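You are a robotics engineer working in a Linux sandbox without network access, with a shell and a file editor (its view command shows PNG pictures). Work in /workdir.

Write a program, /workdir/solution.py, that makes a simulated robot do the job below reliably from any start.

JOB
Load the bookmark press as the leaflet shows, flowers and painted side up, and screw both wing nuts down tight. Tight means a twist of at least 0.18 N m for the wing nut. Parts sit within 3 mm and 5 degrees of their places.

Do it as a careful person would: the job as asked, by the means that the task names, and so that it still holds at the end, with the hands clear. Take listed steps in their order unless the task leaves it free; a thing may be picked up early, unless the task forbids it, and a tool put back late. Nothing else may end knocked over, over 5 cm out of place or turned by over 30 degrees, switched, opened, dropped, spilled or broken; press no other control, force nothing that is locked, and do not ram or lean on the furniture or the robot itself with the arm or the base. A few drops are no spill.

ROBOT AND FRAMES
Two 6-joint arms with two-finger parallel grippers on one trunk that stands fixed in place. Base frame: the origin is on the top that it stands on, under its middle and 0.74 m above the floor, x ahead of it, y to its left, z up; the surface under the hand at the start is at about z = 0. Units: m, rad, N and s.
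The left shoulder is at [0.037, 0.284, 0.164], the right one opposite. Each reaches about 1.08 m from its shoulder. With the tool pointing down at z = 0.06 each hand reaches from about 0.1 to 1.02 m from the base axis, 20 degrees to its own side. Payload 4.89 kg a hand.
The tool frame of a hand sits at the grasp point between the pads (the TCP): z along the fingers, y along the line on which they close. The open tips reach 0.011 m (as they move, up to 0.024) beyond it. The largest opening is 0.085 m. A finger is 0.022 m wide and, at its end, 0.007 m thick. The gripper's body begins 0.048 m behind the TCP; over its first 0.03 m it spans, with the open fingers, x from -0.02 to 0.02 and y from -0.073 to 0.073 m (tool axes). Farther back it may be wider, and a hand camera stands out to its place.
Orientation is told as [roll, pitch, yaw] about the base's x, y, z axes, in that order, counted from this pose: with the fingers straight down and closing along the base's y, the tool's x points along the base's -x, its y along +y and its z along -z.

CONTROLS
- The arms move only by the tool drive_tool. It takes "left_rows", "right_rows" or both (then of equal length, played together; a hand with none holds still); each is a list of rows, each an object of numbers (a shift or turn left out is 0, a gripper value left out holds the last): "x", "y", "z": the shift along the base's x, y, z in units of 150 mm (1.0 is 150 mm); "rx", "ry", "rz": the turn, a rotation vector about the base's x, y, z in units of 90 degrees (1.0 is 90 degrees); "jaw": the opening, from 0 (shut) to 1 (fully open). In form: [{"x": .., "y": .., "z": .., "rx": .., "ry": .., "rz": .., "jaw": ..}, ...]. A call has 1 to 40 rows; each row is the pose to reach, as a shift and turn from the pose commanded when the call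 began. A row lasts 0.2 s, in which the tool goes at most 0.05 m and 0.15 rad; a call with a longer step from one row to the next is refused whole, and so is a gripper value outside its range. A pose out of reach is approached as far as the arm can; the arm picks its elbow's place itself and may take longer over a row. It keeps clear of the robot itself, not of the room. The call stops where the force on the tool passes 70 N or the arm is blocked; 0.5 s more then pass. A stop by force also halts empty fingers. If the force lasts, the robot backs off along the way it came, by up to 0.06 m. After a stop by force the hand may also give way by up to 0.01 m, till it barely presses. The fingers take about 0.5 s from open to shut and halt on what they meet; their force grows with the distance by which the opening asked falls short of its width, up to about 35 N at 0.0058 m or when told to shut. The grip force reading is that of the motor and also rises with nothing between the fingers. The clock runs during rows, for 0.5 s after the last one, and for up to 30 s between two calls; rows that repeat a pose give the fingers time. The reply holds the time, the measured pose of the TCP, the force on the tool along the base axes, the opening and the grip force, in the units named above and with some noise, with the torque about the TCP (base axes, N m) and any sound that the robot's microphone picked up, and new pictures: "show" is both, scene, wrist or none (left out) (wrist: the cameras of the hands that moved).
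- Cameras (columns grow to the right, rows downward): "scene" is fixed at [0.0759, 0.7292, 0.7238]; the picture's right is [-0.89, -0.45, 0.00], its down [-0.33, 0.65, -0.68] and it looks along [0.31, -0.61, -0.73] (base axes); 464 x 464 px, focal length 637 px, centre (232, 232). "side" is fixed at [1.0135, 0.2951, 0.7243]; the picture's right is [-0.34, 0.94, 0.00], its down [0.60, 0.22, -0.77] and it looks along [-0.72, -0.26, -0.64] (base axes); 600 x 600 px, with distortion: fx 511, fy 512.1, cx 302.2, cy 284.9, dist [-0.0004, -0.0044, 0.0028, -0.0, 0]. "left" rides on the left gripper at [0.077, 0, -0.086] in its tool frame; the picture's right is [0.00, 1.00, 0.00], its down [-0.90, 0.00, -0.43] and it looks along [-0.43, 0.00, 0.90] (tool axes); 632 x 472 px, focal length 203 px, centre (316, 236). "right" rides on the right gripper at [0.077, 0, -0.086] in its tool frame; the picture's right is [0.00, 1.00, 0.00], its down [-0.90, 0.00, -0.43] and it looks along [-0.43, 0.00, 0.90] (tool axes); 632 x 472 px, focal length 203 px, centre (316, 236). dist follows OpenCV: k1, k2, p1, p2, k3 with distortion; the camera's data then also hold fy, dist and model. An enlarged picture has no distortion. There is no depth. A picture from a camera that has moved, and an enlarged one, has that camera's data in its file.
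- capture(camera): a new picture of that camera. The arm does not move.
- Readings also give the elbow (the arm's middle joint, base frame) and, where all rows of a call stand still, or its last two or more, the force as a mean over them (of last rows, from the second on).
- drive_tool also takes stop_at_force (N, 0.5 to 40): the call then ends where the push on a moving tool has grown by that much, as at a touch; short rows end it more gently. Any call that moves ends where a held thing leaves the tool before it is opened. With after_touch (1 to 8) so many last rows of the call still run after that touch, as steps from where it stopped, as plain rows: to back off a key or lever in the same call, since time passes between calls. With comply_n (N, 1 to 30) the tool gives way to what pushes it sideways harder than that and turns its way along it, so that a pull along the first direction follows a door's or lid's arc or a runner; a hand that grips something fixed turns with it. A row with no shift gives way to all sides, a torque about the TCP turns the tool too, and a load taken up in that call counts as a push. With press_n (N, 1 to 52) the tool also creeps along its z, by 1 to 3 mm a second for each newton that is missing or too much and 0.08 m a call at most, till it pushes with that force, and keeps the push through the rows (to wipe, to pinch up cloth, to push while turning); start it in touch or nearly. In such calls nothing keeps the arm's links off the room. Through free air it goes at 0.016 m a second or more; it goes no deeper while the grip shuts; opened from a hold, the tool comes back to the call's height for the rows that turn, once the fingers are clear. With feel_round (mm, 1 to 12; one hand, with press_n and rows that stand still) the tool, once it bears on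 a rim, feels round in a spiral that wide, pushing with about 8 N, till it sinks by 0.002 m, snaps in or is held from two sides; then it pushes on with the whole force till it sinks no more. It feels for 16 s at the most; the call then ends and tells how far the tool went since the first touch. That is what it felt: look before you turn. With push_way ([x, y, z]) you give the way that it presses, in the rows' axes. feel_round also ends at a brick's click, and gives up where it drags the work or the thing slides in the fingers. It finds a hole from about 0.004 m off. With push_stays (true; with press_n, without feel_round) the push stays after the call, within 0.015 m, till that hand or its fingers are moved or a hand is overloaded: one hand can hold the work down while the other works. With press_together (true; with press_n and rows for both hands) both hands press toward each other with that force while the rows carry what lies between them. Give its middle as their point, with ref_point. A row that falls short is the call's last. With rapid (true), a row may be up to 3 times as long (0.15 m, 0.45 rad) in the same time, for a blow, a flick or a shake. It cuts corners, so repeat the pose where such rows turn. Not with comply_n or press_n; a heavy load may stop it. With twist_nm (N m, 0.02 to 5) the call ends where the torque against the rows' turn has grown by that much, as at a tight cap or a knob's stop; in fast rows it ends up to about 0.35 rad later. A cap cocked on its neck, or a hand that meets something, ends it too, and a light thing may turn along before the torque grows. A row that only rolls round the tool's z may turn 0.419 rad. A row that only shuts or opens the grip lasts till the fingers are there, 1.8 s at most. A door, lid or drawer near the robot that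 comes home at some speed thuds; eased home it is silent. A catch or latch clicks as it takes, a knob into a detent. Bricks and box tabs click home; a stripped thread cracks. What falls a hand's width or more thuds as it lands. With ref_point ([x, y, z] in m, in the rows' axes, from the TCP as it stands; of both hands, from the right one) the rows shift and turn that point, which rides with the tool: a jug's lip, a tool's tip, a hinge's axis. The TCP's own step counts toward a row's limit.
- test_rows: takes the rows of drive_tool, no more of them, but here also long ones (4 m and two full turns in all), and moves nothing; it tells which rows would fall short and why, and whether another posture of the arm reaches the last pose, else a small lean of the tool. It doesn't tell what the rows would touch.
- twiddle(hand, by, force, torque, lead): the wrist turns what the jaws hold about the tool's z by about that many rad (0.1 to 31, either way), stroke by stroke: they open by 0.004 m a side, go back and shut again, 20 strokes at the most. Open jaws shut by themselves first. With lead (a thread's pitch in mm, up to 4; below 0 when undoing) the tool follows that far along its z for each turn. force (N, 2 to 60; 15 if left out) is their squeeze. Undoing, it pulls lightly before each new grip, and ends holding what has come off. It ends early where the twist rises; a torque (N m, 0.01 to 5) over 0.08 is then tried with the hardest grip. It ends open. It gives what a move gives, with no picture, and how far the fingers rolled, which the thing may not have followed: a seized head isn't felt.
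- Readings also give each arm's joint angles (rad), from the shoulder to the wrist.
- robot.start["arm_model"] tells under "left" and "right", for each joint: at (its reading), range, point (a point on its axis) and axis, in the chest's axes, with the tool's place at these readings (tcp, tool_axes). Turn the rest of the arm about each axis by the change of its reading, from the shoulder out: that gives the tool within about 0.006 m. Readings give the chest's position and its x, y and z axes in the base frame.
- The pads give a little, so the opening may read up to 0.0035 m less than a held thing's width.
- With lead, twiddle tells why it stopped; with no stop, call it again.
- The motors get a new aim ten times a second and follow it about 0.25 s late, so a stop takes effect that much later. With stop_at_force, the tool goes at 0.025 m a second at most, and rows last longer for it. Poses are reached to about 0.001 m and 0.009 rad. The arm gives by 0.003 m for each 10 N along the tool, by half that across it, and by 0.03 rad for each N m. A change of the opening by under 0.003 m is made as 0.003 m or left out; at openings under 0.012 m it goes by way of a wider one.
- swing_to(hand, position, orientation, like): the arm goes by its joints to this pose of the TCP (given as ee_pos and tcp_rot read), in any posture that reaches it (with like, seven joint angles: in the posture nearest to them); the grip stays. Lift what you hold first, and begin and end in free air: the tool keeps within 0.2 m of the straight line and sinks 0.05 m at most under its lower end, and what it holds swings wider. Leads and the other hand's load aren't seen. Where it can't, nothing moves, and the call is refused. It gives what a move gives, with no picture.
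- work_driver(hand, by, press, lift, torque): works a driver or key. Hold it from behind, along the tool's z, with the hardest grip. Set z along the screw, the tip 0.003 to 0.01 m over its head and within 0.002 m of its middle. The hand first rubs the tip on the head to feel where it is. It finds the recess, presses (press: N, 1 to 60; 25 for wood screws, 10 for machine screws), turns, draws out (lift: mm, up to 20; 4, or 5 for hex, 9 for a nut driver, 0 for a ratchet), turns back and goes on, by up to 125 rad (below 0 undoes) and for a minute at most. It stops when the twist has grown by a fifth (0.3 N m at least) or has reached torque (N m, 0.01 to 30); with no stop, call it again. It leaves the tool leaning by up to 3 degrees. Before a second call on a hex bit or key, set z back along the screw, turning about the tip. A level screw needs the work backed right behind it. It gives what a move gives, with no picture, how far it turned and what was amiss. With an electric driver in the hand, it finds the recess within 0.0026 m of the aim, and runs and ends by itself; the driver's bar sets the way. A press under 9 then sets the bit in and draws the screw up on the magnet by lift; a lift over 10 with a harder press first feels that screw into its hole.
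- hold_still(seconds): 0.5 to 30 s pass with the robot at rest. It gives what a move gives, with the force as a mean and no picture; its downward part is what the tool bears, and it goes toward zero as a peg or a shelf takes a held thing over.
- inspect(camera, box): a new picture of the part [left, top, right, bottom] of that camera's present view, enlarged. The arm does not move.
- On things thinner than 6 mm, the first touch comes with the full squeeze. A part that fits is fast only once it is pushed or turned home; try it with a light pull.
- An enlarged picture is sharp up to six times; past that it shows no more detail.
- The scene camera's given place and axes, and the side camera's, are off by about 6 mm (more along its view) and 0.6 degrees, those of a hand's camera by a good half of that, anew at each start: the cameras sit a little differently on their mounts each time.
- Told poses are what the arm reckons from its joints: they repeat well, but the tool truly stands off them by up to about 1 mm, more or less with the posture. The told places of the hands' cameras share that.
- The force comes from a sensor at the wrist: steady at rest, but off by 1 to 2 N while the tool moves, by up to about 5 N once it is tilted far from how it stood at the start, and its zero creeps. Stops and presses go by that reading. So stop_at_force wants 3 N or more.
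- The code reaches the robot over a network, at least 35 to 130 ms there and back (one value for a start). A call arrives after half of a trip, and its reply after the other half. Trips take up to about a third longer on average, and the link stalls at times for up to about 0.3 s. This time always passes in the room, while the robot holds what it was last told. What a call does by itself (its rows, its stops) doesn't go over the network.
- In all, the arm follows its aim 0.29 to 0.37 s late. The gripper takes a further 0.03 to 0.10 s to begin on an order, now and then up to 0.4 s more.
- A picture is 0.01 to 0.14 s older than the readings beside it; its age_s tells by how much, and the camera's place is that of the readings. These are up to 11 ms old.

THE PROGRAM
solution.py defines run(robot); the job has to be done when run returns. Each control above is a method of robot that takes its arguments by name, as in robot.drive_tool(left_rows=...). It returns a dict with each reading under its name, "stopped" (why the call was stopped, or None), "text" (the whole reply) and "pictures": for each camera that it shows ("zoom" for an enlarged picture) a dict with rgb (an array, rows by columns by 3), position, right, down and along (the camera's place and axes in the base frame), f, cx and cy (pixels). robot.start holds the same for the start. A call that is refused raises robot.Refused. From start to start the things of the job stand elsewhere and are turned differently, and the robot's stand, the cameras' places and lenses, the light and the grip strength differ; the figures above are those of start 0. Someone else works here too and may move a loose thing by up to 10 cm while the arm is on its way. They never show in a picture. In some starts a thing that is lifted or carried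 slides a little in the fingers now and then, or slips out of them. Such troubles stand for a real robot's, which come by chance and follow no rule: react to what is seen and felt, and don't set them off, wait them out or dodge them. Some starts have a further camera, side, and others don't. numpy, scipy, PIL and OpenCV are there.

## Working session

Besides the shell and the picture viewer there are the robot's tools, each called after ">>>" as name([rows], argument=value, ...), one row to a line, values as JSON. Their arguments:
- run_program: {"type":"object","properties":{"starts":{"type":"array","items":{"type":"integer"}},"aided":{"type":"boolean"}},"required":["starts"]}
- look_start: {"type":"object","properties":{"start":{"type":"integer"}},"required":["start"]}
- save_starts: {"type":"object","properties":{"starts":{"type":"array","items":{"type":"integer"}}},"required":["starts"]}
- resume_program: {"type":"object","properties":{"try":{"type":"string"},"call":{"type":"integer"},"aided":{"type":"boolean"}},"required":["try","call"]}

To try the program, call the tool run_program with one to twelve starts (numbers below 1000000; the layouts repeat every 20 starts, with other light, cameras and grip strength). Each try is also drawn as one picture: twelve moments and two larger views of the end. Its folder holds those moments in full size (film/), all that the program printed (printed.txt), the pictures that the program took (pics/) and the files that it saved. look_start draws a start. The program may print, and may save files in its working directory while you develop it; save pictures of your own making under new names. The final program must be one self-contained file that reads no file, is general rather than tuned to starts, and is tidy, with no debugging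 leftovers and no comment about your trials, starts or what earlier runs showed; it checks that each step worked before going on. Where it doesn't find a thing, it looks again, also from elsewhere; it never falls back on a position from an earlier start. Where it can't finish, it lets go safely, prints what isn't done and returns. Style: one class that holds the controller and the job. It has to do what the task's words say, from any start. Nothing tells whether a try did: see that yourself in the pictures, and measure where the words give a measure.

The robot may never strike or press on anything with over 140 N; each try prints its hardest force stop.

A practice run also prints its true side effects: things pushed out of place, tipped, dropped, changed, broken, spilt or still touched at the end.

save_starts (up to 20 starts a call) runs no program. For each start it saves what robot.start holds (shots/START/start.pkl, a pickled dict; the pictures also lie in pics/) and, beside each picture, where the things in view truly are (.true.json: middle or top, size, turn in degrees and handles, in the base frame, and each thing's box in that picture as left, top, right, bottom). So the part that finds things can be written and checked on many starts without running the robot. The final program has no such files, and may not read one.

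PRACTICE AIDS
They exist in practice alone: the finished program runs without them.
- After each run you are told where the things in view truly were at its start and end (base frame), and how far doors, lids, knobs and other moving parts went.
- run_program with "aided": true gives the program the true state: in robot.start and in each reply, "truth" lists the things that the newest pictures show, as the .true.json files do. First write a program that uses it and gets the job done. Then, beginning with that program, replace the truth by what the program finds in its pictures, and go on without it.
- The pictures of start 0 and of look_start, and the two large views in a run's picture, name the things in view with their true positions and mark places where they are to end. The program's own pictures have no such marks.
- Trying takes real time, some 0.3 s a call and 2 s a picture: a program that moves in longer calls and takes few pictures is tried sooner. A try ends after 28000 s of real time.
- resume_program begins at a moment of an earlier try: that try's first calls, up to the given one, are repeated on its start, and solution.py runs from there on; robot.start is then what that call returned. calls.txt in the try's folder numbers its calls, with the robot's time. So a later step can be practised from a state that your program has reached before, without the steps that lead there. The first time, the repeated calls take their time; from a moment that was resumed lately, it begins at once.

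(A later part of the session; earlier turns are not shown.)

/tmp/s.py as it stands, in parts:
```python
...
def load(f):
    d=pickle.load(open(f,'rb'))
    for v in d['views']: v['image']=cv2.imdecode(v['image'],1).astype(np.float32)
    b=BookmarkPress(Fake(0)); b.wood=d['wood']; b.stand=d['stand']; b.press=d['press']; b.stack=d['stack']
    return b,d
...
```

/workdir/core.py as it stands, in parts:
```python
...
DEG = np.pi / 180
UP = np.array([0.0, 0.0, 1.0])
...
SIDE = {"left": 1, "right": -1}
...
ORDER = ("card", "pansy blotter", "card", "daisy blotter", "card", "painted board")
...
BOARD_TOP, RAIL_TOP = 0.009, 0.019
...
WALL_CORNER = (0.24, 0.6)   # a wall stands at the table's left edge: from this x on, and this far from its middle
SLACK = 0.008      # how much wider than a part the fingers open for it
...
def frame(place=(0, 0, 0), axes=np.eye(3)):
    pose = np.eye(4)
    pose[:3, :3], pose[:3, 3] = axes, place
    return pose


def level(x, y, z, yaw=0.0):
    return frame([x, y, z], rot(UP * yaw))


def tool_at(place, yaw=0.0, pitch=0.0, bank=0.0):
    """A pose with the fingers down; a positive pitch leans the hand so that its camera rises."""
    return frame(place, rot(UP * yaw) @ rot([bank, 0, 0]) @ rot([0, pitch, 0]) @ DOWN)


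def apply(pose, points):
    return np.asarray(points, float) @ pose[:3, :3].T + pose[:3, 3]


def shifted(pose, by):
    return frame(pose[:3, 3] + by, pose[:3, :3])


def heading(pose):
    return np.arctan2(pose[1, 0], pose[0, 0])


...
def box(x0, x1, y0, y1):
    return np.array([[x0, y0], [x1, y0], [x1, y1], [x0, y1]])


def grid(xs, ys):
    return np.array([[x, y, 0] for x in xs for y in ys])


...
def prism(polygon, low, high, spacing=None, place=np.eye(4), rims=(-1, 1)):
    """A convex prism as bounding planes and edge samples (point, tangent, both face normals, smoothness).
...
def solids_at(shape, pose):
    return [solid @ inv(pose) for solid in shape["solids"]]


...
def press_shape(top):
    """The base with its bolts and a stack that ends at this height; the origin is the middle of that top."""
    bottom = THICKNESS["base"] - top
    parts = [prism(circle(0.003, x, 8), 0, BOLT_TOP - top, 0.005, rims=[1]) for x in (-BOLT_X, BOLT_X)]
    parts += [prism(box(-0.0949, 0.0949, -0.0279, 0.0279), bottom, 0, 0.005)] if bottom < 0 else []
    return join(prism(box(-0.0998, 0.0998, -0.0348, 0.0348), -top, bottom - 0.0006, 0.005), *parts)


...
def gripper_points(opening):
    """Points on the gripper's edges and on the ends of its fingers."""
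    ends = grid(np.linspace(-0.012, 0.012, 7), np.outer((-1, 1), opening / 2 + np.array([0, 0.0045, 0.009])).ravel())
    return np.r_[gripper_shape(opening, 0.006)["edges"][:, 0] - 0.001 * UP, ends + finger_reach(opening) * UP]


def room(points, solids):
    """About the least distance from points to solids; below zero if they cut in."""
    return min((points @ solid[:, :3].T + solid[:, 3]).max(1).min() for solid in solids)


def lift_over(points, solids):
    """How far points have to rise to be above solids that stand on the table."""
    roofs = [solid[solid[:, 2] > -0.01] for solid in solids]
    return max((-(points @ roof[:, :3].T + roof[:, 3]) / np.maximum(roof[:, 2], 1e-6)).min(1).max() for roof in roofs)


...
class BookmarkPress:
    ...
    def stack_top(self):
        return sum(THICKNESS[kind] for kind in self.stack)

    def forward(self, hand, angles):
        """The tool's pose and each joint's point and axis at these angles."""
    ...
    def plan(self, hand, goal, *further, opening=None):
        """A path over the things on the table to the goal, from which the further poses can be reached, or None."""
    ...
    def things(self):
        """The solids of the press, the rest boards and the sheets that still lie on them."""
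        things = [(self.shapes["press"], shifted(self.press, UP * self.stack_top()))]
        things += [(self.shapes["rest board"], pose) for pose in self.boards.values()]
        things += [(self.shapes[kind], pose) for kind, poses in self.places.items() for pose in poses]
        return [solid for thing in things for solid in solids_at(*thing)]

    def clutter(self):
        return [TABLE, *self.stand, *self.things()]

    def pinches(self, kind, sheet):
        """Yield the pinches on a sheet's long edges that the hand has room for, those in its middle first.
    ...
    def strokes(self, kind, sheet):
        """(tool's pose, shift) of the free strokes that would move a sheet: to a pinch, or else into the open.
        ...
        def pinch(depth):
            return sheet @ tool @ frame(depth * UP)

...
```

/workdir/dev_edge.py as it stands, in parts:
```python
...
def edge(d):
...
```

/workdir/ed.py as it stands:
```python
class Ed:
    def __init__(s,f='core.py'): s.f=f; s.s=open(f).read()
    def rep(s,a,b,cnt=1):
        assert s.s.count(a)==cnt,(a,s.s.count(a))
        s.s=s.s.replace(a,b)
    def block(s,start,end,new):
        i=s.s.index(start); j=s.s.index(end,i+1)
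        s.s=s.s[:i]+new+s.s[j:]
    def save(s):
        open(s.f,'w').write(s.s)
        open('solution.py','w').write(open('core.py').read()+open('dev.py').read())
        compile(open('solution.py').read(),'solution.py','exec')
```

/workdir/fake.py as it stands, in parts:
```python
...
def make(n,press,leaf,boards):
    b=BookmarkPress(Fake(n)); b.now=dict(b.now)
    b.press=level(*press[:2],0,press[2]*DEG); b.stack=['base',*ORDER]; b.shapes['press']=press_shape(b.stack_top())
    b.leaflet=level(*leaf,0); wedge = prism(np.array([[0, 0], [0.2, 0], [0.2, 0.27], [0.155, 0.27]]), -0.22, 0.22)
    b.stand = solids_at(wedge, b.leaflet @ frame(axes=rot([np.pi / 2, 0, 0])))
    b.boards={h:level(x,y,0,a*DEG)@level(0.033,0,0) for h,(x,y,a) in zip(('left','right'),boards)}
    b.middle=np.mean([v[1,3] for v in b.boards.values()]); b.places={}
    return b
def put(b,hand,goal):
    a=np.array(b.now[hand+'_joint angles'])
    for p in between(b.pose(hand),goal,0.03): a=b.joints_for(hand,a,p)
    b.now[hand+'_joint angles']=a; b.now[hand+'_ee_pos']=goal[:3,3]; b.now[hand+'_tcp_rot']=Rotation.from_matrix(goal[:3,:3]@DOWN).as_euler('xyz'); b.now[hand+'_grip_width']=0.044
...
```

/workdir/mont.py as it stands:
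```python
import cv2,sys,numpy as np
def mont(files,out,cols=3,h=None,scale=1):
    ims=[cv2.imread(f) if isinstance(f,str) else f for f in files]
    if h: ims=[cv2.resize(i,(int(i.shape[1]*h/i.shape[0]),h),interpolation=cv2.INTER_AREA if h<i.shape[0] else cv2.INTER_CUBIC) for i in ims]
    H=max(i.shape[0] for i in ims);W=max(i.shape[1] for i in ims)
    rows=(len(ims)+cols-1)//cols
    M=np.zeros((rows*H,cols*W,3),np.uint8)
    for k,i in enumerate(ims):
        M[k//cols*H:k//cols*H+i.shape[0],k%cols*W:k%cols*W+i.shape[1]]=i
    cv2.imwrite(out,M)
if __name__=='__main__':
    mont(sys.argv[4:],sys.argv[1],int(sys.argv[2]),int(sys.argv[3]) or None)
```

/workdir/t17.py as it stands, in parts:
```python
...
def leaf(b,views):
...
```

```bash
cd /workdir && cat fake.py; sed -n 80,200p dev.py | cut -c1-220; cat t_corner.py | head -40; head -c 1500 runs/083_start918/*.txt | head -60
```

```text
import pickle, numpy as np
from core import *
class Fake:
    class Refused(Exception): pass
    def __init__(s,n): s.start=pickle.load(open(f'shots/{n}/start.pkl','rb'))
    def test_rows(s,**k): return {'text':''}
def make(n,press,leaf,boards):
    b=BookmarkPress(Fake(n)); b.now=dict(b.now)
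    b.press=level(*press[:2],0,press[2]*DEG); b.stack=['base',*ORDER]; b.shapes['press']=press_shape(b.stack_top())
    b.leaflet=level(*leaf,0); wedge = prism(np.array([[0, 0], [0.2, 0], [0.2, 0.27], [0.155, 0.27]]), -0.22, 0.22)
    b.stand = solids_at(wedge, b.leaflet @ frame(axes=rot([np.pi / 2, 0, 0])))
    b.boards={h:level(x,y,0,a*DEG)@level(0.033,0,0) for h,(x,y,a) in zip(('left','right'),boards)}
    b.middle=np.mean([v[1,3] for v in b.boards.values()]); b.places={}
    return b
def put(b,hand,goal):
    a=np.array(b.now[hand+'_joint angles'])
    for p in between(b.pose(hand),goal,0.03): a=b.joints_for(hand,a,p)
    b.now[hand+'_joint angles']=a; b.now[hand+'_ee_pos']=goal[:3,3]; b.now[hand+'_tcp_rot']=Rotation.from_matrix(goal[:3,:3]@DOWN).as_euler('xyz'); b.now[hand+'_grip_width']=0.044
def along(b,hand,path):
    a=np.array(b.now[hand+'_joint angles'])
    for p in path: a=b.joints_for(hand,a,p)
    b.now[hand+'_joint angles']=a; b.now[hand+'_ee_pos']=p[:3,3]; b.now[hand+'_tcp_rot']=Rotation.from_matrix(p[:3,:3]@DOWN).as_euler('xyz'); b.now[hand+'_grip_width']=0.032
    r=BookmarkPress.nut_pinches(self,nut); log('  '*self.depth,'pinches',len(r),[(round(c),round(tilt(inv(t)@nut)/DEG)) for c,t in r[:4]],'roll',round(np.arcsin(nut[2,0])/DEG)); return r
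Dev.nut_pinches=_np
def _sb(self,views,place):
    n=len(Dev.fits); BookmarkPress.see_board(self,views,place)
    if Dev.fits[n:]: log('  '*self.depth,'see_board',[round(float(x[3]),2) for x in Dev.fits[n:]],[brief(b@level(-0.033,0,0)) for b in self.boards.values()])
    del Dev.fits[n:]
Dev.see_board=_sb
def _th(self,hand,*a):
    t=self.now['clock']
    try: return BookmarkPress.take_hold(self,hand,*a)
    finally: log('  '*self.depth,'HOLD',self.now[hand+'_grip_width'],self.now[hand+'_grasp_force'],round(self.now['clock']-t,1))
Dev.take_hold=_th
for n in 'find_slabs best_nut see_bolt see_held_sheet see_held_nut'.split(): traced(n,True)
def _ts(self,views,kind,sheet):
    r=BookmarkPress.top_side(self,views,kind,sheet)
    if sys._getframe(1).f_code.co_name in('spot_sheet','seated'):
        face=apply(min((sheet,turned_over(kind,sheet)),key=tilt),grid(np.linspace(-0.055,0.055,23),(-0.008,0.008))); border=apply(min((sheet,turned_over(kind,sheet)),key=tilt),grid(np.linspace(-0.088,0.088,23),(-0.022,0.
        log('  '*self.depth,'TINT',sys._getframe(1).f_code.co_name,kind,[(len(t),round(float(norm(np.median(b,0)-TINT[kind])),3),round(float(np.percentile(norm(t-TINT[kind],axis=1),70)),3),round(float(np.mean(norm(t-TINT
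    return r
Dev.top_side=_ts
def flip(d):
    for hand in SIDE: d.rise(hand,0.34)
    d.persist(3,d.take_stock)
    def one(kind):
        d.last_place=d.places[kind][0][:3,3]
        keep=d.places[kind].pop(); d.free_rails=[keep]
        try:
            sheet=d.find_sheet(kind); hand,held=d.take_sheet(kind,sheet); d.hand_over(hand,kind,held)
            d.let_go(OTHER[hand]); d.let_go(hand)
        finally: d.places[kind].append(keep)
    for kind in ('pansy blotter','daisy blotter','painted board'):
        with contextlib.suppress(RuntimeError): d.persist(1,one,kind)
    d.free_rails=[]
    for kind in ORDER:
        d.last_place=None
        if d.places[kind]:
            d.free_rails.insert(0,d.places[kind].pop()); d.last_place=d.free_rails[0][:3,3]
        d.persist(12,d.lay,kind)
def falseneg(d):
    global THREAD_BITE
    turn=d.turn; state={'n':0}
    def t(hand,angle,pace,sink=0.0,**o):
        global THREAD_BITE
        r=turn(hand,angle,pace,sink,**o)
        if o.get('press_n')==3 and angle<0:
            state['n']+=1; THREAD_BITE=0.1 if state['n']%2 else 0.0024
        return r
    d.turn=t; d.run()
KEEP='mount wood leaflet stand middle press places boards'.split()
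def stock(d):
    for hand in SIDE: d.rise(hand,0.34)
    d.persist(3,d.take_stock)
    pickle.dump({k:getattr(d,k) for k in KEEP},open('stock.pkl','wb'))
def dropper(d,want,span,plan):
    rng=np.random.default_rng(int(abs(d.now['left_ee_pos'][0]*1e4+d.robot.start['pictures']['left']['rgb'].sum()))%100000)
    st={'left':0,'at':None}
    follow,hold=d.follow,d.take_hold
    def th(hand,part,widths,rests):
        st['at']=int(rng.integers(*span)) if st['left']>0 and want(widths) else None
        return hold(hand,part,widths,rests)
    def fo(hand,path,**o):
        if st['at'] is not None and hand in d.load and not o and len(path)<38:
            if st['at']<len(path):
                k=st['at']; st['at']=None; st['left']-=1
                rows=d.rows(d.pose(hand),path[:k+2]); rows[k]['jaw']=min(1,(d.opening(hand)+0.006)/0.085)
                d.call('drive_tool',**{hand+'_rows':rows}); d.grip(hand,d.opening(hand)+0.003); log('DROP',d.now['clock'],brief(path[k])); raise RuntimeError('DROP')
            st['at']-=len(path)
        return follow(hand,path,**o)
    d.follow,d.take_hold=fo,th
    plan(st,rng)
def sheetdrops(d):
    def plan(st,rng):
        for hand in SIDE: d.rise(hand,0.34)
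        d.persist(3,d.take_stock); out=[]
        try:
            for kind in ORDER:
                d.last_place=None; st['left']=1; n=len(TROUBLE)
                if d.places[kind]:
                    d.free_rails.insert(0,d.places[kind].pop()); d.last_place=d.free_rails[0][:3,3]
                d.persist(12,d.lay,kind); out.append(len(TROUBLE)-n)
        except RuntimeError as e: out.append('FAILED '+str(e))
        for hand in SIDE: d.let_go(hand)
        print(out); del TROUBLE[:]
    dropper(d,lambda w:w[0]>0.04,(2,30),plan)
def nutdrops(d):
    def plan(st,rng):
        for hand in SIDE: d.rise(hand,0.34)
        d.persist(3,d.take_stock); out=[]
        def notight(end): d.see_nut_on_bolt(end); d.tight.add(end)
        d.tighten=notight
        try:
            for kind in ORDER:
                d.last_place=None
                if d.places[kind]:
                    d.free_rails.insert(0,d.places[kind].pop()); d.last_place=d.free_rails[0][:3,3]
                d.persist(12,d.lay,kind)
            d.last_place=None
            while len(d.tight)<2:
                st['left']=2; n=len(TROUBLE)
                d.persist(12,d.fasten); out.append((len(TROUBLE)-n,2-st['left']))
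        except RuntimeError as e: out.append('FAILED '+str(e))
        for hand in SIDE: d.let_go(hand)
        print(out); del TROUBLE[:]
    dropper(d,lambda w:w[1]<0.04 and w[0]>0.008,(1,24),plan)
def _sp(self,views):
    n=len(Dev.fits); BookmarkPress.see_press(self,views); F=Dev.fits[n:]
    if self.press is not None:
        near=[x[3] for x in F if len(x[0])==len(views) and norm(x[2][:2,3]-self.press[:2,3])<0.004]; far=[x[3] for x in F if len(x[0])==len(views) and norm(x[2][:2,3]-self.press[:2,3])>0.03]
        log('  '*self.depth,'PRESS',self.now['clock'],brief(self.press),round(float(max(near,default=0)),2),round(float(max(far,default=0)),2))
    del Dev.fits[n:]
Dev.see_press=_sp
def beside(d):
    rng=np.random.default_rng(int(abs(d.now['left_ee_pos'][0]*1e4+d.robot.start['pictures']['left']['rgb'].sum()))%100000)
    for hand in SIDE: d.rise(hand,0.34)
    d.persist(3,d.take_stock); out=[]
    def notight(end): d.see_nut_on_bolt(end); d.tight.add(end)
    d.tighten=notight; take=d.take_nut; st={'left':0}
    def tn(nut):
        hand,held=take(nut)
        for _ in range(60*(st['left']>0)):
            s=rng.choice([-1,1]); tool=d.press@tool_at([rng.uniform(-0.08,0.08),0,0],rng.choice([-1,1])*np.pi/2)
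import glob,json,cv2,numpy as np,core as C
run='071_start804'
calls=[l.split() for l in open(f'runs/{run}/calls.txt')]
pc=[(int(c[0]),float(c[1]),c[3]) for c in calls if c[3] in('capture','inspect')]
fs=sorted([f for f in glob.glob(f'runs/{run}/pics/*.png') if '/000_' not in f],key=lambda f:int(f.split('/')[-1].split('_')[0]))
for (n,t,k),f in zip(pc,fs):
    if n in (536,541,583,588):
        c=json.load(open(f[:-4]+'.json')); im=cv2.imread(f)[...,::-1].astype('f4')
        v=dict(camera=C.told_pose(c),f=c['f'],centre=np.array([c['cx'],c['cy']])-.5,image=im,solids=[])
        top=C.level(0.3695,0.0915,0.054,-54*C.DEG)
        col=lambda P:np.median(C.chroma(C.sample(im,C.project(v,P)[None])[0]),0)
        mid=col(C.apply(top,C.grid(np.linspace(-.088,.088,23),(-.019,.019))))
        print(n,[ (col(C.apply(top,C.grid(x*np.linspace(.06,.085,8),(y*.015,y*.018))))-mid).round(2).tolist() for x in(-1,1) for y in(-1,1)])
print('tolerance',0.035+0.12*np.linalg.norm(C.TINT['painted board']))
==> runs/083_start918/calls.txt <==
1 1.4 s drive_tool
2 2.7 s drive_tool
3 2.9 s test_rows
4 5.2 s drive_tool
5 6.4 s drive_tool
6 6.5 s test_rows
7 9.1 s drive_tool
8 9.2 s capture
9 9.4 s test_rows
10 11.2 s drive_tool
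11 11.3 s capture
12 11.4 s test_rows
13 15.4 s drive_tool
14 15.5 s capture
15 15.7 s test_rows
16 22.4 s drive_tool
17 22.7 s capture
18 22.9 s test_rows
19 24.7 s drive_tool
20 24.8 s capture
21 24.9 s test_rows
22 28.9 s drive_tool
23 29.0 s capture
24 29.3 s test_rows
25 33.3 s drive_tool
26 33.4 s capture
27 33.7 s test_rows
28 37.6 s drive_tool
29 38.8 s drive_tool
30 38.9 s test_rows
31 41.5 s drive_tool
32 41.7 s capture
33 41.8 s test_rows
34 44.0 s drive_tool
35 44.1 s capture
36 44.2 s test_rows
37 48.2 s drive_tool
38 48.3 s capture
39 48.5 s test_rows
40 55.2 s drive_tool
41 55.3 s capture
42 55.5 s test_rows
43 57.2 s drive_tool
44 57.3 s capture
45 57.5 s test_rows
46 61.6 s drive_tool
47 61.8 s capture
48 61.9 s test_rows
49 65.8 s drive_tool
50 66.0 s capture
51 96.5 s drive_tool
52 97.7 s drive_tool
53 97.9 s test_rows
54 100.5 s drive_tool
55 100.6 s capture
56 100.7 s test_rows
57 104.7 s drive_tool
58 104.8 s capture
59 107.1 s drive_tool
```

View /workdir/tl.png

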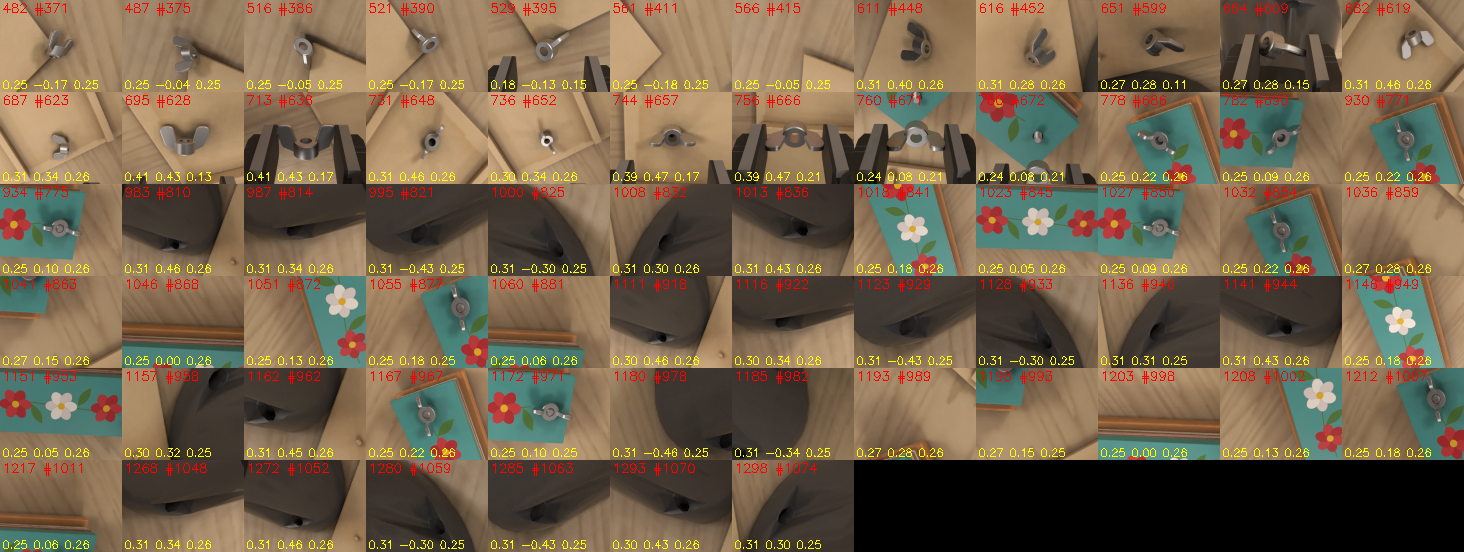

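```bash
cd /workdir && cat > t30.py <<'E'
from fake import *
import time
b=make(18,(0.317,0.002,-55),(0.466,-0.04),((0.268,0.262,5),(0.305,-0.285,0)))
b.stack=['base',*ORDER[:4]]; b.shapes['press']=press_shape(b.stack_top())
put(b,'left',tool_at([0.38,0.2,0.25])); put(b,'right',tool_at([0.38,-0.33,0.45]))
sheet=level(0.386,0.056,0.004,-56*DEG)
P=list(b.pinches('card',sheet)); print('pinches',[(round(t[0,3],3)) for t,w in P])
for t,w in P:
    for h in SIDE:
        print(h,round(t[0,3],3),b.plan(h,sheet@t@frame(-0.045*UP),sheet@t@frame(0.005*UP),opening=w+SLACK) is not None)
t0=time.time(); S=b.strokes('card',sheet); print(time.time()-t0,len(S))
for t,s in S[:35]:
    print(np.round(s[:2],3),round(np.arctan2(s[1],s[0])/DEG),[b.plan(h,shifted(t@level(0,0,0,a),0.03*UP),t@level(0,0,0,a),shifted(t@level(0,0,0,a),s),opening=0.012) is not None for h in SIDE for a in (0,np.pi)])
E
python3 t30.py; cat tl.py | head -30; python3 tl.py 083_start918 340 620 cap 150
```

```text
pinches [np.float64(0.008), np.float64(-0.008), np.float64(0.028), np.float64(-0.028), np.float64(0.055), np.float64(-0.055)]
left 0.008 False
right 0.008 False
left -0.008 False
right -0.008 False
left 0.028 False
right 0.028 False
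left -0.028 False
right -0.028 False
left 0.055 False
right 0.055 False
left -0.055 False
right -0.055 False
0.11434698104858398 14
[ 0.008 -0.012] -56 [True, True, True, True]
[ 0.013 -0.006] -26 [True, True, True, True]
[0.014 0.001] 4 [True, True, True, True]
[ 0.013 -0.02 ] -56 [True, True, True, False]
[ 0.001 -0.014] -86 [True, True, True, True]
[ 0.002 -0.024] -86 [True, True, True, True]
[ 0.002 -0.034] -86 [True, True, True, False]
[-0.011 -0.022] -116 [True, True, True, True]
[-0.024 -0.002] -176 [True, True, True, True]
[-0.02  -0.013] -146 [True, True, True, True]
[ 0.003 -0.044] -86 [True, True, True, False]
[ 0.004 -0.054] -86 [True, True, True, False]
[-0.015 -0.031] -116 [True, True, True, True]
[-0.034 -0.002] -176 [True, True, True, True]
import sys,glob,json,cv2,numpy as np,re
from mont import mont
run,t0,t1=sys.argv[1],float(sys.argv[2]),float(sys.argv[3]); kind=sys.argv[4] if len(sys.argv)>4 else 'zoom'
h=int(sys.argv[5]) if len(sys.argv)>5 else 110
calls=[l.split() for l in open(f'runs/{run}/calls.txt')]
pc=[(int(c[0]),float(c[1]),c[3]) for c in calls if c[3] in('capture','inspect')]
fs=sorted([f for f in glob.glob(f'runs/{run}/pics/*.png') if '/000_' not in f],key=lambda f:int(f.split('/')[-1].split('_')[0]))
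print(len(pc),len(fs))
tiles=[]
for (n,t,k),f in zip(pc,fs):
    if t0<=t<=t1 and (kind=='all' or (kind=='zoom')==('zoom' in f)):
        c=json.load(open(f[:-4]+'.json')); im=cv2.imread(f); im=cv2.resize(im,(h*4//3,h),interpolation=cv2.INTER_AREA)
        cv2.putText(im,f'{t:.0f} #{n}',(2,12),0,0.42,(0,0,255),1); cv2.putText(im,'%.2f %.2f %.2f'%tuple(c['position']),(2,h-4),0,0.36,(0,255,255),1); tiles.append(im)
print(len(tiles)); mont(tiles,'tl.png',1480//(h*4//3))
111 111
17
```

View /workdir/tl.png

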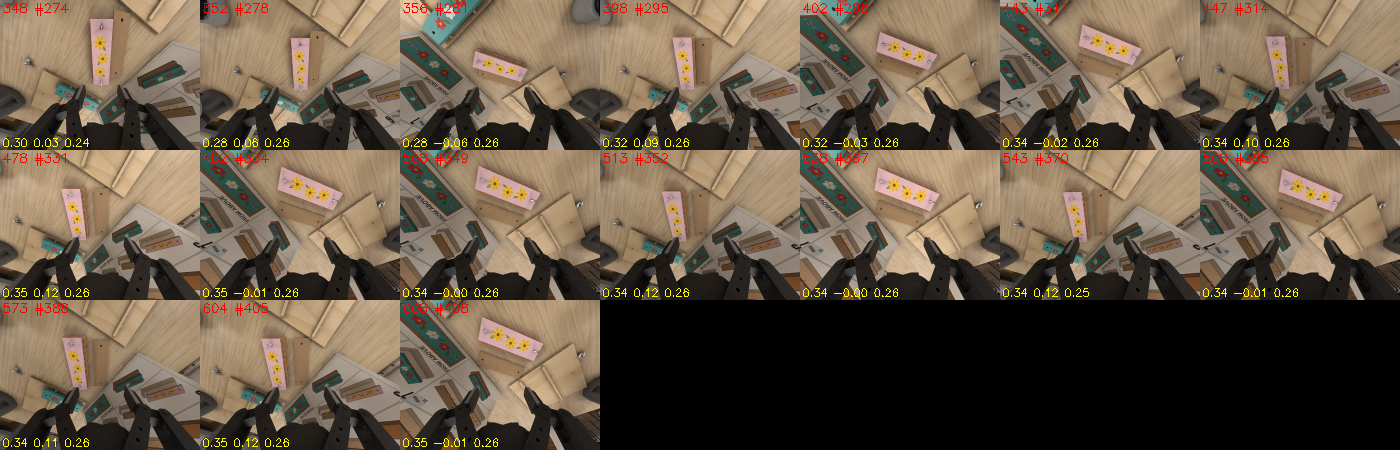

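```bash
cd /workdir && cat > e1.py <<'E'
from ed import Ed
e=Ed()
e.block('    def clearance(self, hand, angles, opening):','    # ------------------------------------------------------------ moving','''    def elbow_room(self, tool, opening, forearm=()):
        """The least room between hand and forearm, as balls, and the table, the room, the leaflet and the press."""
        half = opening / 2
        fingers = [[0, s * (half + 0.005), z, r] for s in (-1, 1) for z, r in ((0.005, 0.009), (-0.02, 0.013))]
        body = [[0, s * y, z, 0.02] for s in (-1, 1) for y, z in ((half + 0.008, -0.045), (half / 2 + 0.032, -0.07))]
        wrist = [[0, 0, z, 0.038] for z in (-0.095, -0.125, -0.16, -0.2)] + [[0, 0, -0.242, 0.058]]
        camera = [[0.072, 0, -0.1, 0.03]]
        balls = np.array(fingers + body + wrist + camera)
        centres, radii = np.vstack([apply(tool, balls[:, :3]), *forearm]), np.r_[balls[:, 3], [0.06] * len(forearm)]
        x, y, z = centres.T
        wall = np.maximum(WALL_CORNER[0] - x, WALL_CORNER[1] + self.middle - y) - 1.25 * radii
        gaps = [(z - radii)[len(fingers):] - RAIL_TOP, 0.72 - np.abs(y) - radii, wall]
        gaps += [(centres @ solid[:, :3].T + solid[:, 3]).max(1) - radii for solid in self.stand]
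        if self.press is not None:
            solid = solids_at(prism(box(-0.1, 0.1, -0.035, 0.035), 0, self.stack_top() + 0.012), self.press)[0]
            gaps.append(((centres @ solid[:, :3].T + solid[:, 3]).max(1) - radii)[len(fingers):])
        return np.concatenate(gaps).min()

    def clearance(self, hand, angles, opening):
        """The least room that the arm has. The gripper also needs enough from its own forearm to open fully."""
        tool, points, _ = self.forward(hand, angles)
        forearm, gripper = points[4] - points[3], apply(tool, gripper_points(0.085)) - points[3]
        fold = norm(gripper - np.outer(np.clip(gripper @ forearm / (forearm @ forearm), 0, 1), forearm), axis=1) - 0.08
        return min(fold.min(), self.elbow_room(tool, opening, [*np.linspace(points[3], points[4], 5), points[5]]))

'''.replace('elbow_room','leeway'))
e.rep('''            if all(room(apply(sheet @ tool, gripper_points(width + SLACK) + depth * UP), solids) > -0.0005
                   for depth in (0.002, -0.015, -0.03, -0.045)):
                yield tool, width
''','''            if self.leeway(sheet @ tool @ frame(0.005 * UP), width + SLACK) > 0 and all(
                    room(apply(sheet @ tool, gripper_points(width + SLACK) + depth * UP), solids) > -0.0005
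                    for depth in (0.002, -0.015, -0.03, -0.045)):
                yield tool, width
''')
e.rep('''        A sheet that lies flat is drawn along by its face; one that leans is pushed by an end or its upper edge.
        """
''','''        A sheet that lies flat is drawn along by its face; one that leans is pushed by an end or its upper edge.
        Strokes toward places that have been aimed at before come last.
        """
''')
e.rep('''                if room(moved + far * way, solids) < -0.001 or goal[0, 3] < min(0.21, sheet[0, 3]):
                    break
                along = next((abs(pinch[0, 3]) for pinch, _ in self.pinches(kind, goal)), None)
                if None not in (along, before):
                    strokes.append((far + 1.5 * max(along, before), tool, (far + 0.004) * way))
                elif far > 0.015:
                    spaces = [min(room(point[None] * [1, 1, 0], solids), 0.03) for point in face[::2] + far * way]
                    strokes.append((1 - np.mean(spaces), tool, (far + 0.004) * way))
''','''                if (room(moved + far * way, solids) < -0.001 or goal[0, 3] < min(0.21, sheet[0, 3])
                        or room(face + far * way, self.stand) < min(0.012, room(face, self.stand) - 0.001)):
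                    break
                along = next((abs(pinch[0, 3]) for pinch, _ in self.pinches(kind, goal)), None)
                tried = sum(norm(goal[:3, 3] - aim) < 0.015 for aim in self.aims)
                if None not in (along, before):
                    strokes.append((tried + far + 1.5 * max(along, before), tool, (far + 0.004) * way))
                elif far > 0.015:
                    spaces = [min(room(point[None] * [1, 1, 0], solids), 0.03) for point in face[::2] + far * way]
                    strokes.append((tried + 1.2 - np.mean(spaces), tool, (far + 0.004) * way))
''')
e.rep('''        self.last_place = place + shift / 2
''','''        self.aims.append(place + shift)
        self.last_place = place + shift / 2
''')
e.rep('''        self.last_place = None    # where''','''        self.aims = []            # places that strokes were to take the sheet in work to
        self.last_place = None    # where''')
e.rep('''        self.stack.append(kind)
        self.decoys = []
''','''        self.stack.append(kind)
        self.decoys, self.aims = [], []
''')
e.rep('''        """Press a nut that has rolled onto one wing down onto both, lest it spring out of a pinch. True if done."""
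        if abs(nut[2, 2]) > 0.15 or not 0.15 < abs(nut[2, 0]) < 0.45:
            return False
''','''        """Press a nut that has rolled onto one wing down onto both, lest it spring out of a pinch. True if done.

        It is left as it is unless the ground all round it is even.
        """
        around = apply(nut, [[x, 0, z] for x in (-0.024, 0, 0.024) for z in (-0.014, 0.005, 0.024)]) * [1, 1, 0]
        ground = [lift_over(point[None], self.clutter()) for point in around]
        if abs(nut[2, 2]) > 0.15 or not 0.15 < abs(nut[2, 0]) < 0.45 or np.ptp(ground) > 0.002:
            return False
''')
e.save()
E
cp core.py v/core_083b.py; python3 e1.py && python3 t30.py; awk 'length>120' core.py; cat truth.py | head -30; python3 - <<'E'
import json,glob
f=sorted(glob.glob('/workdir/shots/18/**/*.true.json',recursive=True))[0]; print(f)
for t in json.load(open(f)): print({k:v for k,v in t.items() if k in('name','centre','top','yaw','size')})
E
python3 tl.py 083_start916 940 985 cap 230
```

```text
pinches []
0.05112957954406738 5
[-0.011 -0.022] -116 [True, True, True, True]
[-0.024 -0.002] -176 [True, True, True, True]
[-0.02  -0.013] -146 [True, True, True, True]
[-0.015 -0.031] -116 [True, True, True, True]
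[-0.034 -0.002] -176 [True, True, True, True]
import json,glob,pickle,sys
def things(s):
    seen={}
    for f in sorted(glob.glob(f'shots/{s}/pics/*.true.json')):
        for t in json.load(open(f))['things']:
            seen[(t['name'],tuple(t['centre']))]=t
    return list(seen.values())
if __name__=='__main__':
  for s in range(20):
    d=pickle.load(open(f'shots/{s}/start.pkl','rb'))
    print('---',s,list(d['pictures']),d['left_ee_pos'],d['right_ee_pos'],d['chest position'], d['pictures']['scene']['position'], d['pictures']['left']['f'],d['pictures']['left']['rgb'].shape)
    for t in sorted(things(s),key=lambda t:t['name']):
        if any(k in t['name'] for k in ['press','card','blotter','nut']):
            print('  ',t['name'],t['centre'],t['size'],t['yaw'],t['tilt'])
/workdir/shots/18/pics/000_left.true.json
697 697
8Traceback (most recent call last):
  File "<stdin>", line 3, in <module>
AttributeError: 'str' object has no attribute 'items'
```

View /workdir/tl.png

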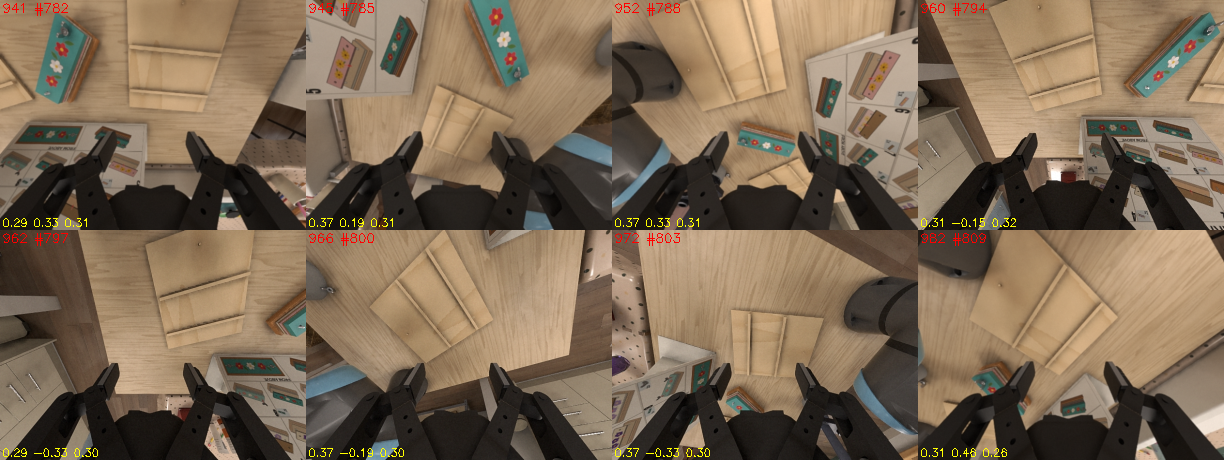

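```bash
cd /workdir && cat > e1.py <<'E'
from ed import Ed
e=Ed()
e.rep('''        body = [[0, s * y, z, 0.02] for s in (-1, 1) for y, z in ((half + 0.008, -0.045), (half / 2 + 0.032, -0.07))]
''','''        links = [[0, s * (half + 0.008), -0.045, 0.02] for s in (-1, 1)]
        body = [[0, s * (half / 2 + 0.032), -0.07, 0.02] for s in (-1, 1)]
''')
e.rep('np.array(fingers + body + wrist + camera)','np.array(fingers + links + body + wrist + camera)')
e.rep('''.max(1) - radii)[len(fingers):])
        return np.concatenate''','''.max(1) - radii)[len(fingers + links):])
        return np.concatenate''')
e.save()
E
python3 e1.py; python3 t30.py | head -20
cat > t31.py <<'E'
import sys,importlib.util,numpy as np,pickle
from multiprocessing import Pool
from truth import things
def load(f):
    s=importlib.util.spec_from_file_location('m',f); m=importlib.util.module_from_spec(s); s.loader.exec_module(m); return m
def one(a):
    f,n=a; C=load(f); import fake
    for k in ('BookmarkPress',): setattr(fake,k,getattr(C,k))
    T=things(n); DEG=C.DEG; UP=C.UP
    base=[t for t in T if 'press' in t['name'] and 'base' in t['name']] or [t for t in T if 'press' in t['name']]
    base=base[0]; leaf=[t for t in T if 'leaflet' in t['name']][0]
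    bs=sorted({tuple(t['centre'][:2])+(t['yaw'],) for t in T if 'rest' in t['name']},key=lambda b:-b[1])
    return n,base,leaf,bs
print(one(('core.py',18)))
for t in things(18): print(t['name'],t['centre'],t['size'],t['yaw'],t['tilt'])
E
python3 t31.py; nproc
```

```text
pinches [np.float64(0.008), np.float64(-0.008), np.float64(0.028), np.float64(-0.028), np.float64(0.055), np.float64(-0.055)]
left 0.008 True
right 0.008 True
left -0.008 True
right -0.008 True
left 0.028 True
right 0.028 True
left -0.028 True
right -0.028 True
left 0.055 True
right 0.055 True
left -0.055 True
right -0.055 True
0.08971214294433594 6
[ 0.001 -0.014] -86 [True, True, True, True]
[-0.011 -0.022] -116 [True, True, True, True]
[-0.024 -0.002] -176 [True, True, True, True]
[-0.02  -0.013] -146 [True, True, True, True]
[-0.015 -0.031] -116 [True, True, True, True]
[-0.034 -0.002] -176 [True, True, True, True]
(18, {'name': 'bookmark press base', 'centre': [0.317, 0.001, 0.031], 'size': [0.2, 0.07, 0.063], 'yaw': 125.0, 'tilt': 0, 'foot_top_z': [0.0, 0.063], 'box': [237, 281, 337, 360]}, {'name': 'bookmark press leaflet', 'centre': [0.565, -0.04, 0.133], 'size': [0.42, 0.193, 0.265], 'yaw': -91.0, 'tilt': 0, 'foot_top_z': [0.0, 0.265], 'box': [205, 117, 434, 260]}, [(0.268, 0.262, -85.0), (0.305, -0.285, -90.0)])
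bookmark press base [0.317, 0.001, 0.031] [0.2, 0.07, 0.063] 125.0 0
corrugated card [0.309, 0.182, 0.021] [0.19, 0.056, 0.004] 5.0 0
pansy blotter [0.338, -0.369, 0.022] [0.19, 0.056, 0.005] 0.0 0
corrugated card [0.338, -0.285, 0.021] [0.19, 0.056, 0.004] 0.0 0
daisy blotter [0.293, 0.349, 0.022] [0.19, 0.056, 0.005] 5.0 0
corrugated card [0.301, 0.265, 0.021] [0.19, 0.056, 0.004] 5.0 0
painted press board [0.338, -0.201, 0.025] [0.19, 0.056, 0.012] 0.0 0
wing nut [0.12, 0.19, 0.007] [0.032, 0.014, 0.018] 161.0 90
wing nut [0.115, -0.17, 0.007] [0.032, 0.014, 0.018] 121.0 90
bookmark press leaflet [0.565, -0.04, 0.133] [0.42, 0.193, 0.265] -91.0 0
brush washer plug [0.774, 0.15, 0.06] [0.036, 0.04, 0.043] 90.0 90
blotter rest board [0.305, -0.285, 0.01] [0.24, 0.28, 0.019] -90.0 0
2Traceback (most recent call last):
  File "/workdir/t31.py", line 15, in <module>
    for t in things(18): print(t['name'],t['centre'],t['size'],t['yaw'],t['tilt'])
                                                     ~^^^^^^^^
KeyError: 'size'
```

```bash
cd /workdir && cat > t31.py <<'E'
import sys,importlib.util,numpy as np,pickle,time
from truth import things
def load(f):
    s=importlib.util.spec_from_file_location('m',f); m=importlib.util.module_from_spec(s); s.loader.exec_module(m); return m
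f=sys.argv[1]; C=load(f); import fake
fake.BookmarkPress=C.BookmarkPress
DEG=C.DEG; UP=C.UP; res=[]; bad=[]
for n in range(20):
    T=[t for t in things(n) if 'size' in t]
    base=[t for t in T if t['name']=='bookmark press base'][0]; leaf=[t for t in T if 'leaflet' in t['name']][0]
    bs=sorted({tuple(t['centre'][:2])+((t['yaw']+135)%90-45,) for t in T if 'rest b' in t['name']},key=lambda b:-b[1])
    if len(bs)!=2: continue
    b=fake.make(n,(*base['centre'][:2],(base['yaw']+90)%180-90),(leaf['centre'][0]-0.099,leaf['centre'][1]),bs)
    b.stack=['base',*C.ORDER[:4]]; b.shapes['press']=C.press_shape(b.stack_top())
    fake.put(b,'left',C.tool_at([0.38,0.2,0.25])); fake.put(b,'right',C.tool_at([0.38,-0.2,0.25]))
    rng=np.random.default_rng(n); k=0
    while k<5:
        s=rng.choice([-1,1])
        sheet=b.press@C.level(rng.uniform(-0.04,0.04),s*rng.uniform(0.064,0.1),0.004,rng.normal(0,10)*DEG)
        face=C.apply(sheet,C.grid(np.linspace(-0.095,0.095,25),np.linspace(-0.028,0.028,7)))-0.002*UP
        if C.room(face,b.stand+b.things())<0:
            k+=0.05; continue
        k+=1; b.aims=[]; s0=sheet
        for i in range(6):
            ok=any(b.plan(h,sheet@t@C.frame(-0.045*UP),sheet@t@C.frame(0.005*UP),opening=w+C.SLACK) for t,w in b.pinches('card',sheet) for h in C.SIDE)
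            if ok: break
            S=b.strokes('card',sheet)
            if not S: i=9; break
            b.aims.append(sheet[:3,3]+S[0][1]); sheet=C.shifted(sheet,S[0][1])
        res.append(i if ok else 9)
        if not ok: bad.append((n,np.round(s0[:2,3],3).tolist(),round(C.heading(s0)/DEG)))
print(f,np.bincount(res),bad)
E
(timeout 170 python3 t31.py core.py > a.txt 2>&1 &) ; timeout 170 python3 t31.py v/core_083.py; sleep 3; cat a.txt
```

```text
v/core_083.py [22 29  1  0  1  0  0  0  0  2] [(0, [0.282, 0.114], 17), (11, [0.384, -0.074], 37)]
core.py [42 12  0  0  0  0  0  0  0  1] [(18, [0.383, 0.042], -54)]
```

```bash
cd /workdir && sed -i 's/^SCENARIO=.*/SCENARIO=None/' dev.py && cat core.py dev.py > solution.py && python3 -m py_compile solution.py && awk 'length>120' core.py; grep -n "^SCENARIO" dev.py; cp core.py v/core_084.py
```

```text
348:SCENARIO=None
```

>>> run_program(starts=[916,918], aided=true)

```text
start 916: the program ran to its end; ended at 1135 s after 826 calls; force stops 0; side effects: none; picture: runs/084_start916/film.png
truly, at the start (base frame, m): bookmark press base middle [0.294, 0.111, 0.031], turned 143.0 degrees; corrugated card middle [0.305, 0.299, 0.021], turned -4.0 degrees; pansy blotter middle [0.324, -0.263, 0.022], turned 14.0 degrees; corrugated card middle [0.305, -0.181, 0.021], turned 14.0 degrees; daisy blotter middle [0.318, 0.467, 0.022], turned -4.0 degrees; corrugated card middle [0.311, 0.383, 0.021], turned -4.0 degrees; painted press board middle [0.285, -0.1, 0.025], turned 14.0 degrees; wing nut middle [0.168, 0.342, 0.016], turned -74.0 degrees; wing nut middle [0.111, -0.112, 0.016], turned -52.0 degrees; brush washer plug middle [0.774, 0.25, 0.06], turned 90.0 degrees; paint palette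 middle [0.85, 0.48, 0.006], turned 12.0 degrees; bookmark press leaflet middle [0.567, 0.098, 0.133], turned -91.0 degrees; brush washer cord middle [0.813, 0.245, 0.009]; brush washer bowl middle [0.91, 0.252, 0.083], turned 90.0 degrees; brush washer scrub mat middle [0.91, 0.25, 0.057], turned to -0.0 degrees (shut 0.0, open 360.0); paint mixer cup middle [0.9, 0.7, 0.093], slid to -0.0 (shut 0.0, open 0.004)
truly, at the end (base frame, m): bookmark press base middle [0.297, 0.111, 0.031], turned 139.0 degrees; corrugated card middle [0.298, 0.111, 0.04], turned -41.0 degrees; pansy blotter middle [0.298, 0.11, 0.026], turned -41.0 degrees; corrugated card middle [0.298, 0.111, 0.022], turned -41.0 degrees; daisy blotter middle [0.298, 0.111, 0.035], turned -41.0 degrees; corrugated card middle [0.298, 0.11, 0.031], turned -41.0 degrees; painted press board middle [0.298, 0.111, 0.048], turned -41.0 degrees; wing nut middle [0.239, 0.163, 0.063], turned -52.0 degrees; wing nut middle [0.356, 0.059, 0.063], turned -56.0 degrees
truly, parts that move: brush washer scrub mat turns from 0 (shut) to 360 (open) degrees: -0 at the start, -0 to -0 on the way, -0 at the end; paint mixer cup slides from 0 (shut) to 4 (open) mm: -0 at the start, -0 to -0 on the way, -0 at the end; pencil sharpener crank turns from 0 (shut) to 360 (open) degrees: -0 at the start, -0 to -0 on the way, -0 at the end
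The press is loaded and both wing nuts are tight.
851 take_nut: the right hand does not hold its par

start 918: the program ran to its end; ended at 1230 s after 850 calls; force stops 0; side effects: none; picture: runs/084_start918/film.png
truly, at the start (base frame, m): bookmark press base middle [0.317, 0.001, 0.031], turned 125.0 degrees; corrugated card middle [0.309, 0.182, 0.021], turned 5.0 degrees; pansy blotter middle [0.338, -0.369, 0.022], turned 0.0 degrees; corrugated card middle [0.338, -0.285, 0.021], turned 0.0 degrees; daisy blotter middle [0.293, 0.349, 0.022], turned 5.0 degrees; corrugated card middle [0.301, 0.265, 0.021], turned 5.0 degrees; painted press board middle [0.338, -0.201, 0.025], turned 0.0 degrees; wing nut middle [0.115, -0.17, 0.007], turned 121.0 degrees; bookmark press leaflet middle [0.565, -0.04, 0.133], turned -91.0 degrees; brush washer plug middle [0.774, 0.15, 0.06], turned 90.0 degrees; bud vase middle [0.8, -0.05, 0.067], turned 0.0 degrees; brush washer cord middle [0.813, 0.145, 0.009]; brush washer bowl middle [0.91, 0.152, 0.083], turned 90.0 degrees; brush washer scrub mat middle [0.91, 0.15, 0.057], turned to -0.0 degrees (shut 0.0, open 360.0); blotter rest board middle [0.305, -0.285, 0.01], turned -90.0 degrees; pencil sharpener crank middle [0.887, -0.26, 0.119], turned to -0.0 degrees (shut 0.0, open 360.0)
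truly, at the end (base frame, m): bookmark press base middle [0.32, 0.002, 0.031], turned 125.0 degrees; corrugated card middle [0.321, 0.002, 0.031], turned -55.0 degrees; pansy blotter middle [0.319, 0.002, 0.026], turned -55.0 degrees; corrugated card middle [0.32, 0.001, 0.022], turned -55.0 degrees; daisy blotter middle [0.321, 0.002, 0.035], turned -55.0 degrees; corrugated card middle [0.321, 0.002, 0.04], turned -55.0 degrees; painted press board middle [0.32, 0.001, 0.048], turned -55.0 degrees; wing nut middle [0.365, -0.062, 0.063], turned -52.0 degrees; wing nut middle [0.275, 0.065, 0.063], turned -45.0 degrees
truly, parts that move: brush washer scrub mat turns from 0 (shut) to 360 (open) degrees: -0 at the start, -0 to -0 on the way, -0 at the end; pencil sharpener crank turns from 0 (shut) to 360 (open) degrees: -0 at the start, -0 to -0 on the way, -0 at the end; pencil sharpener shavings tray slides from 0 (shut) to 55 (open) mm: 0 at the start, 0 to 0 on the way, 0 at the end
The press is loaded and both wing nuts are tight.
185 slip_on: row 8 (right hand): SLIP; the command; 288 slip_on: row 5 (left hand): SLIP; the commande
```

```bash
cd /workdir && cp core.py solution.py && python3 -m py_compile solution.py && grep -c truth solution.py
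```

```text
0
```

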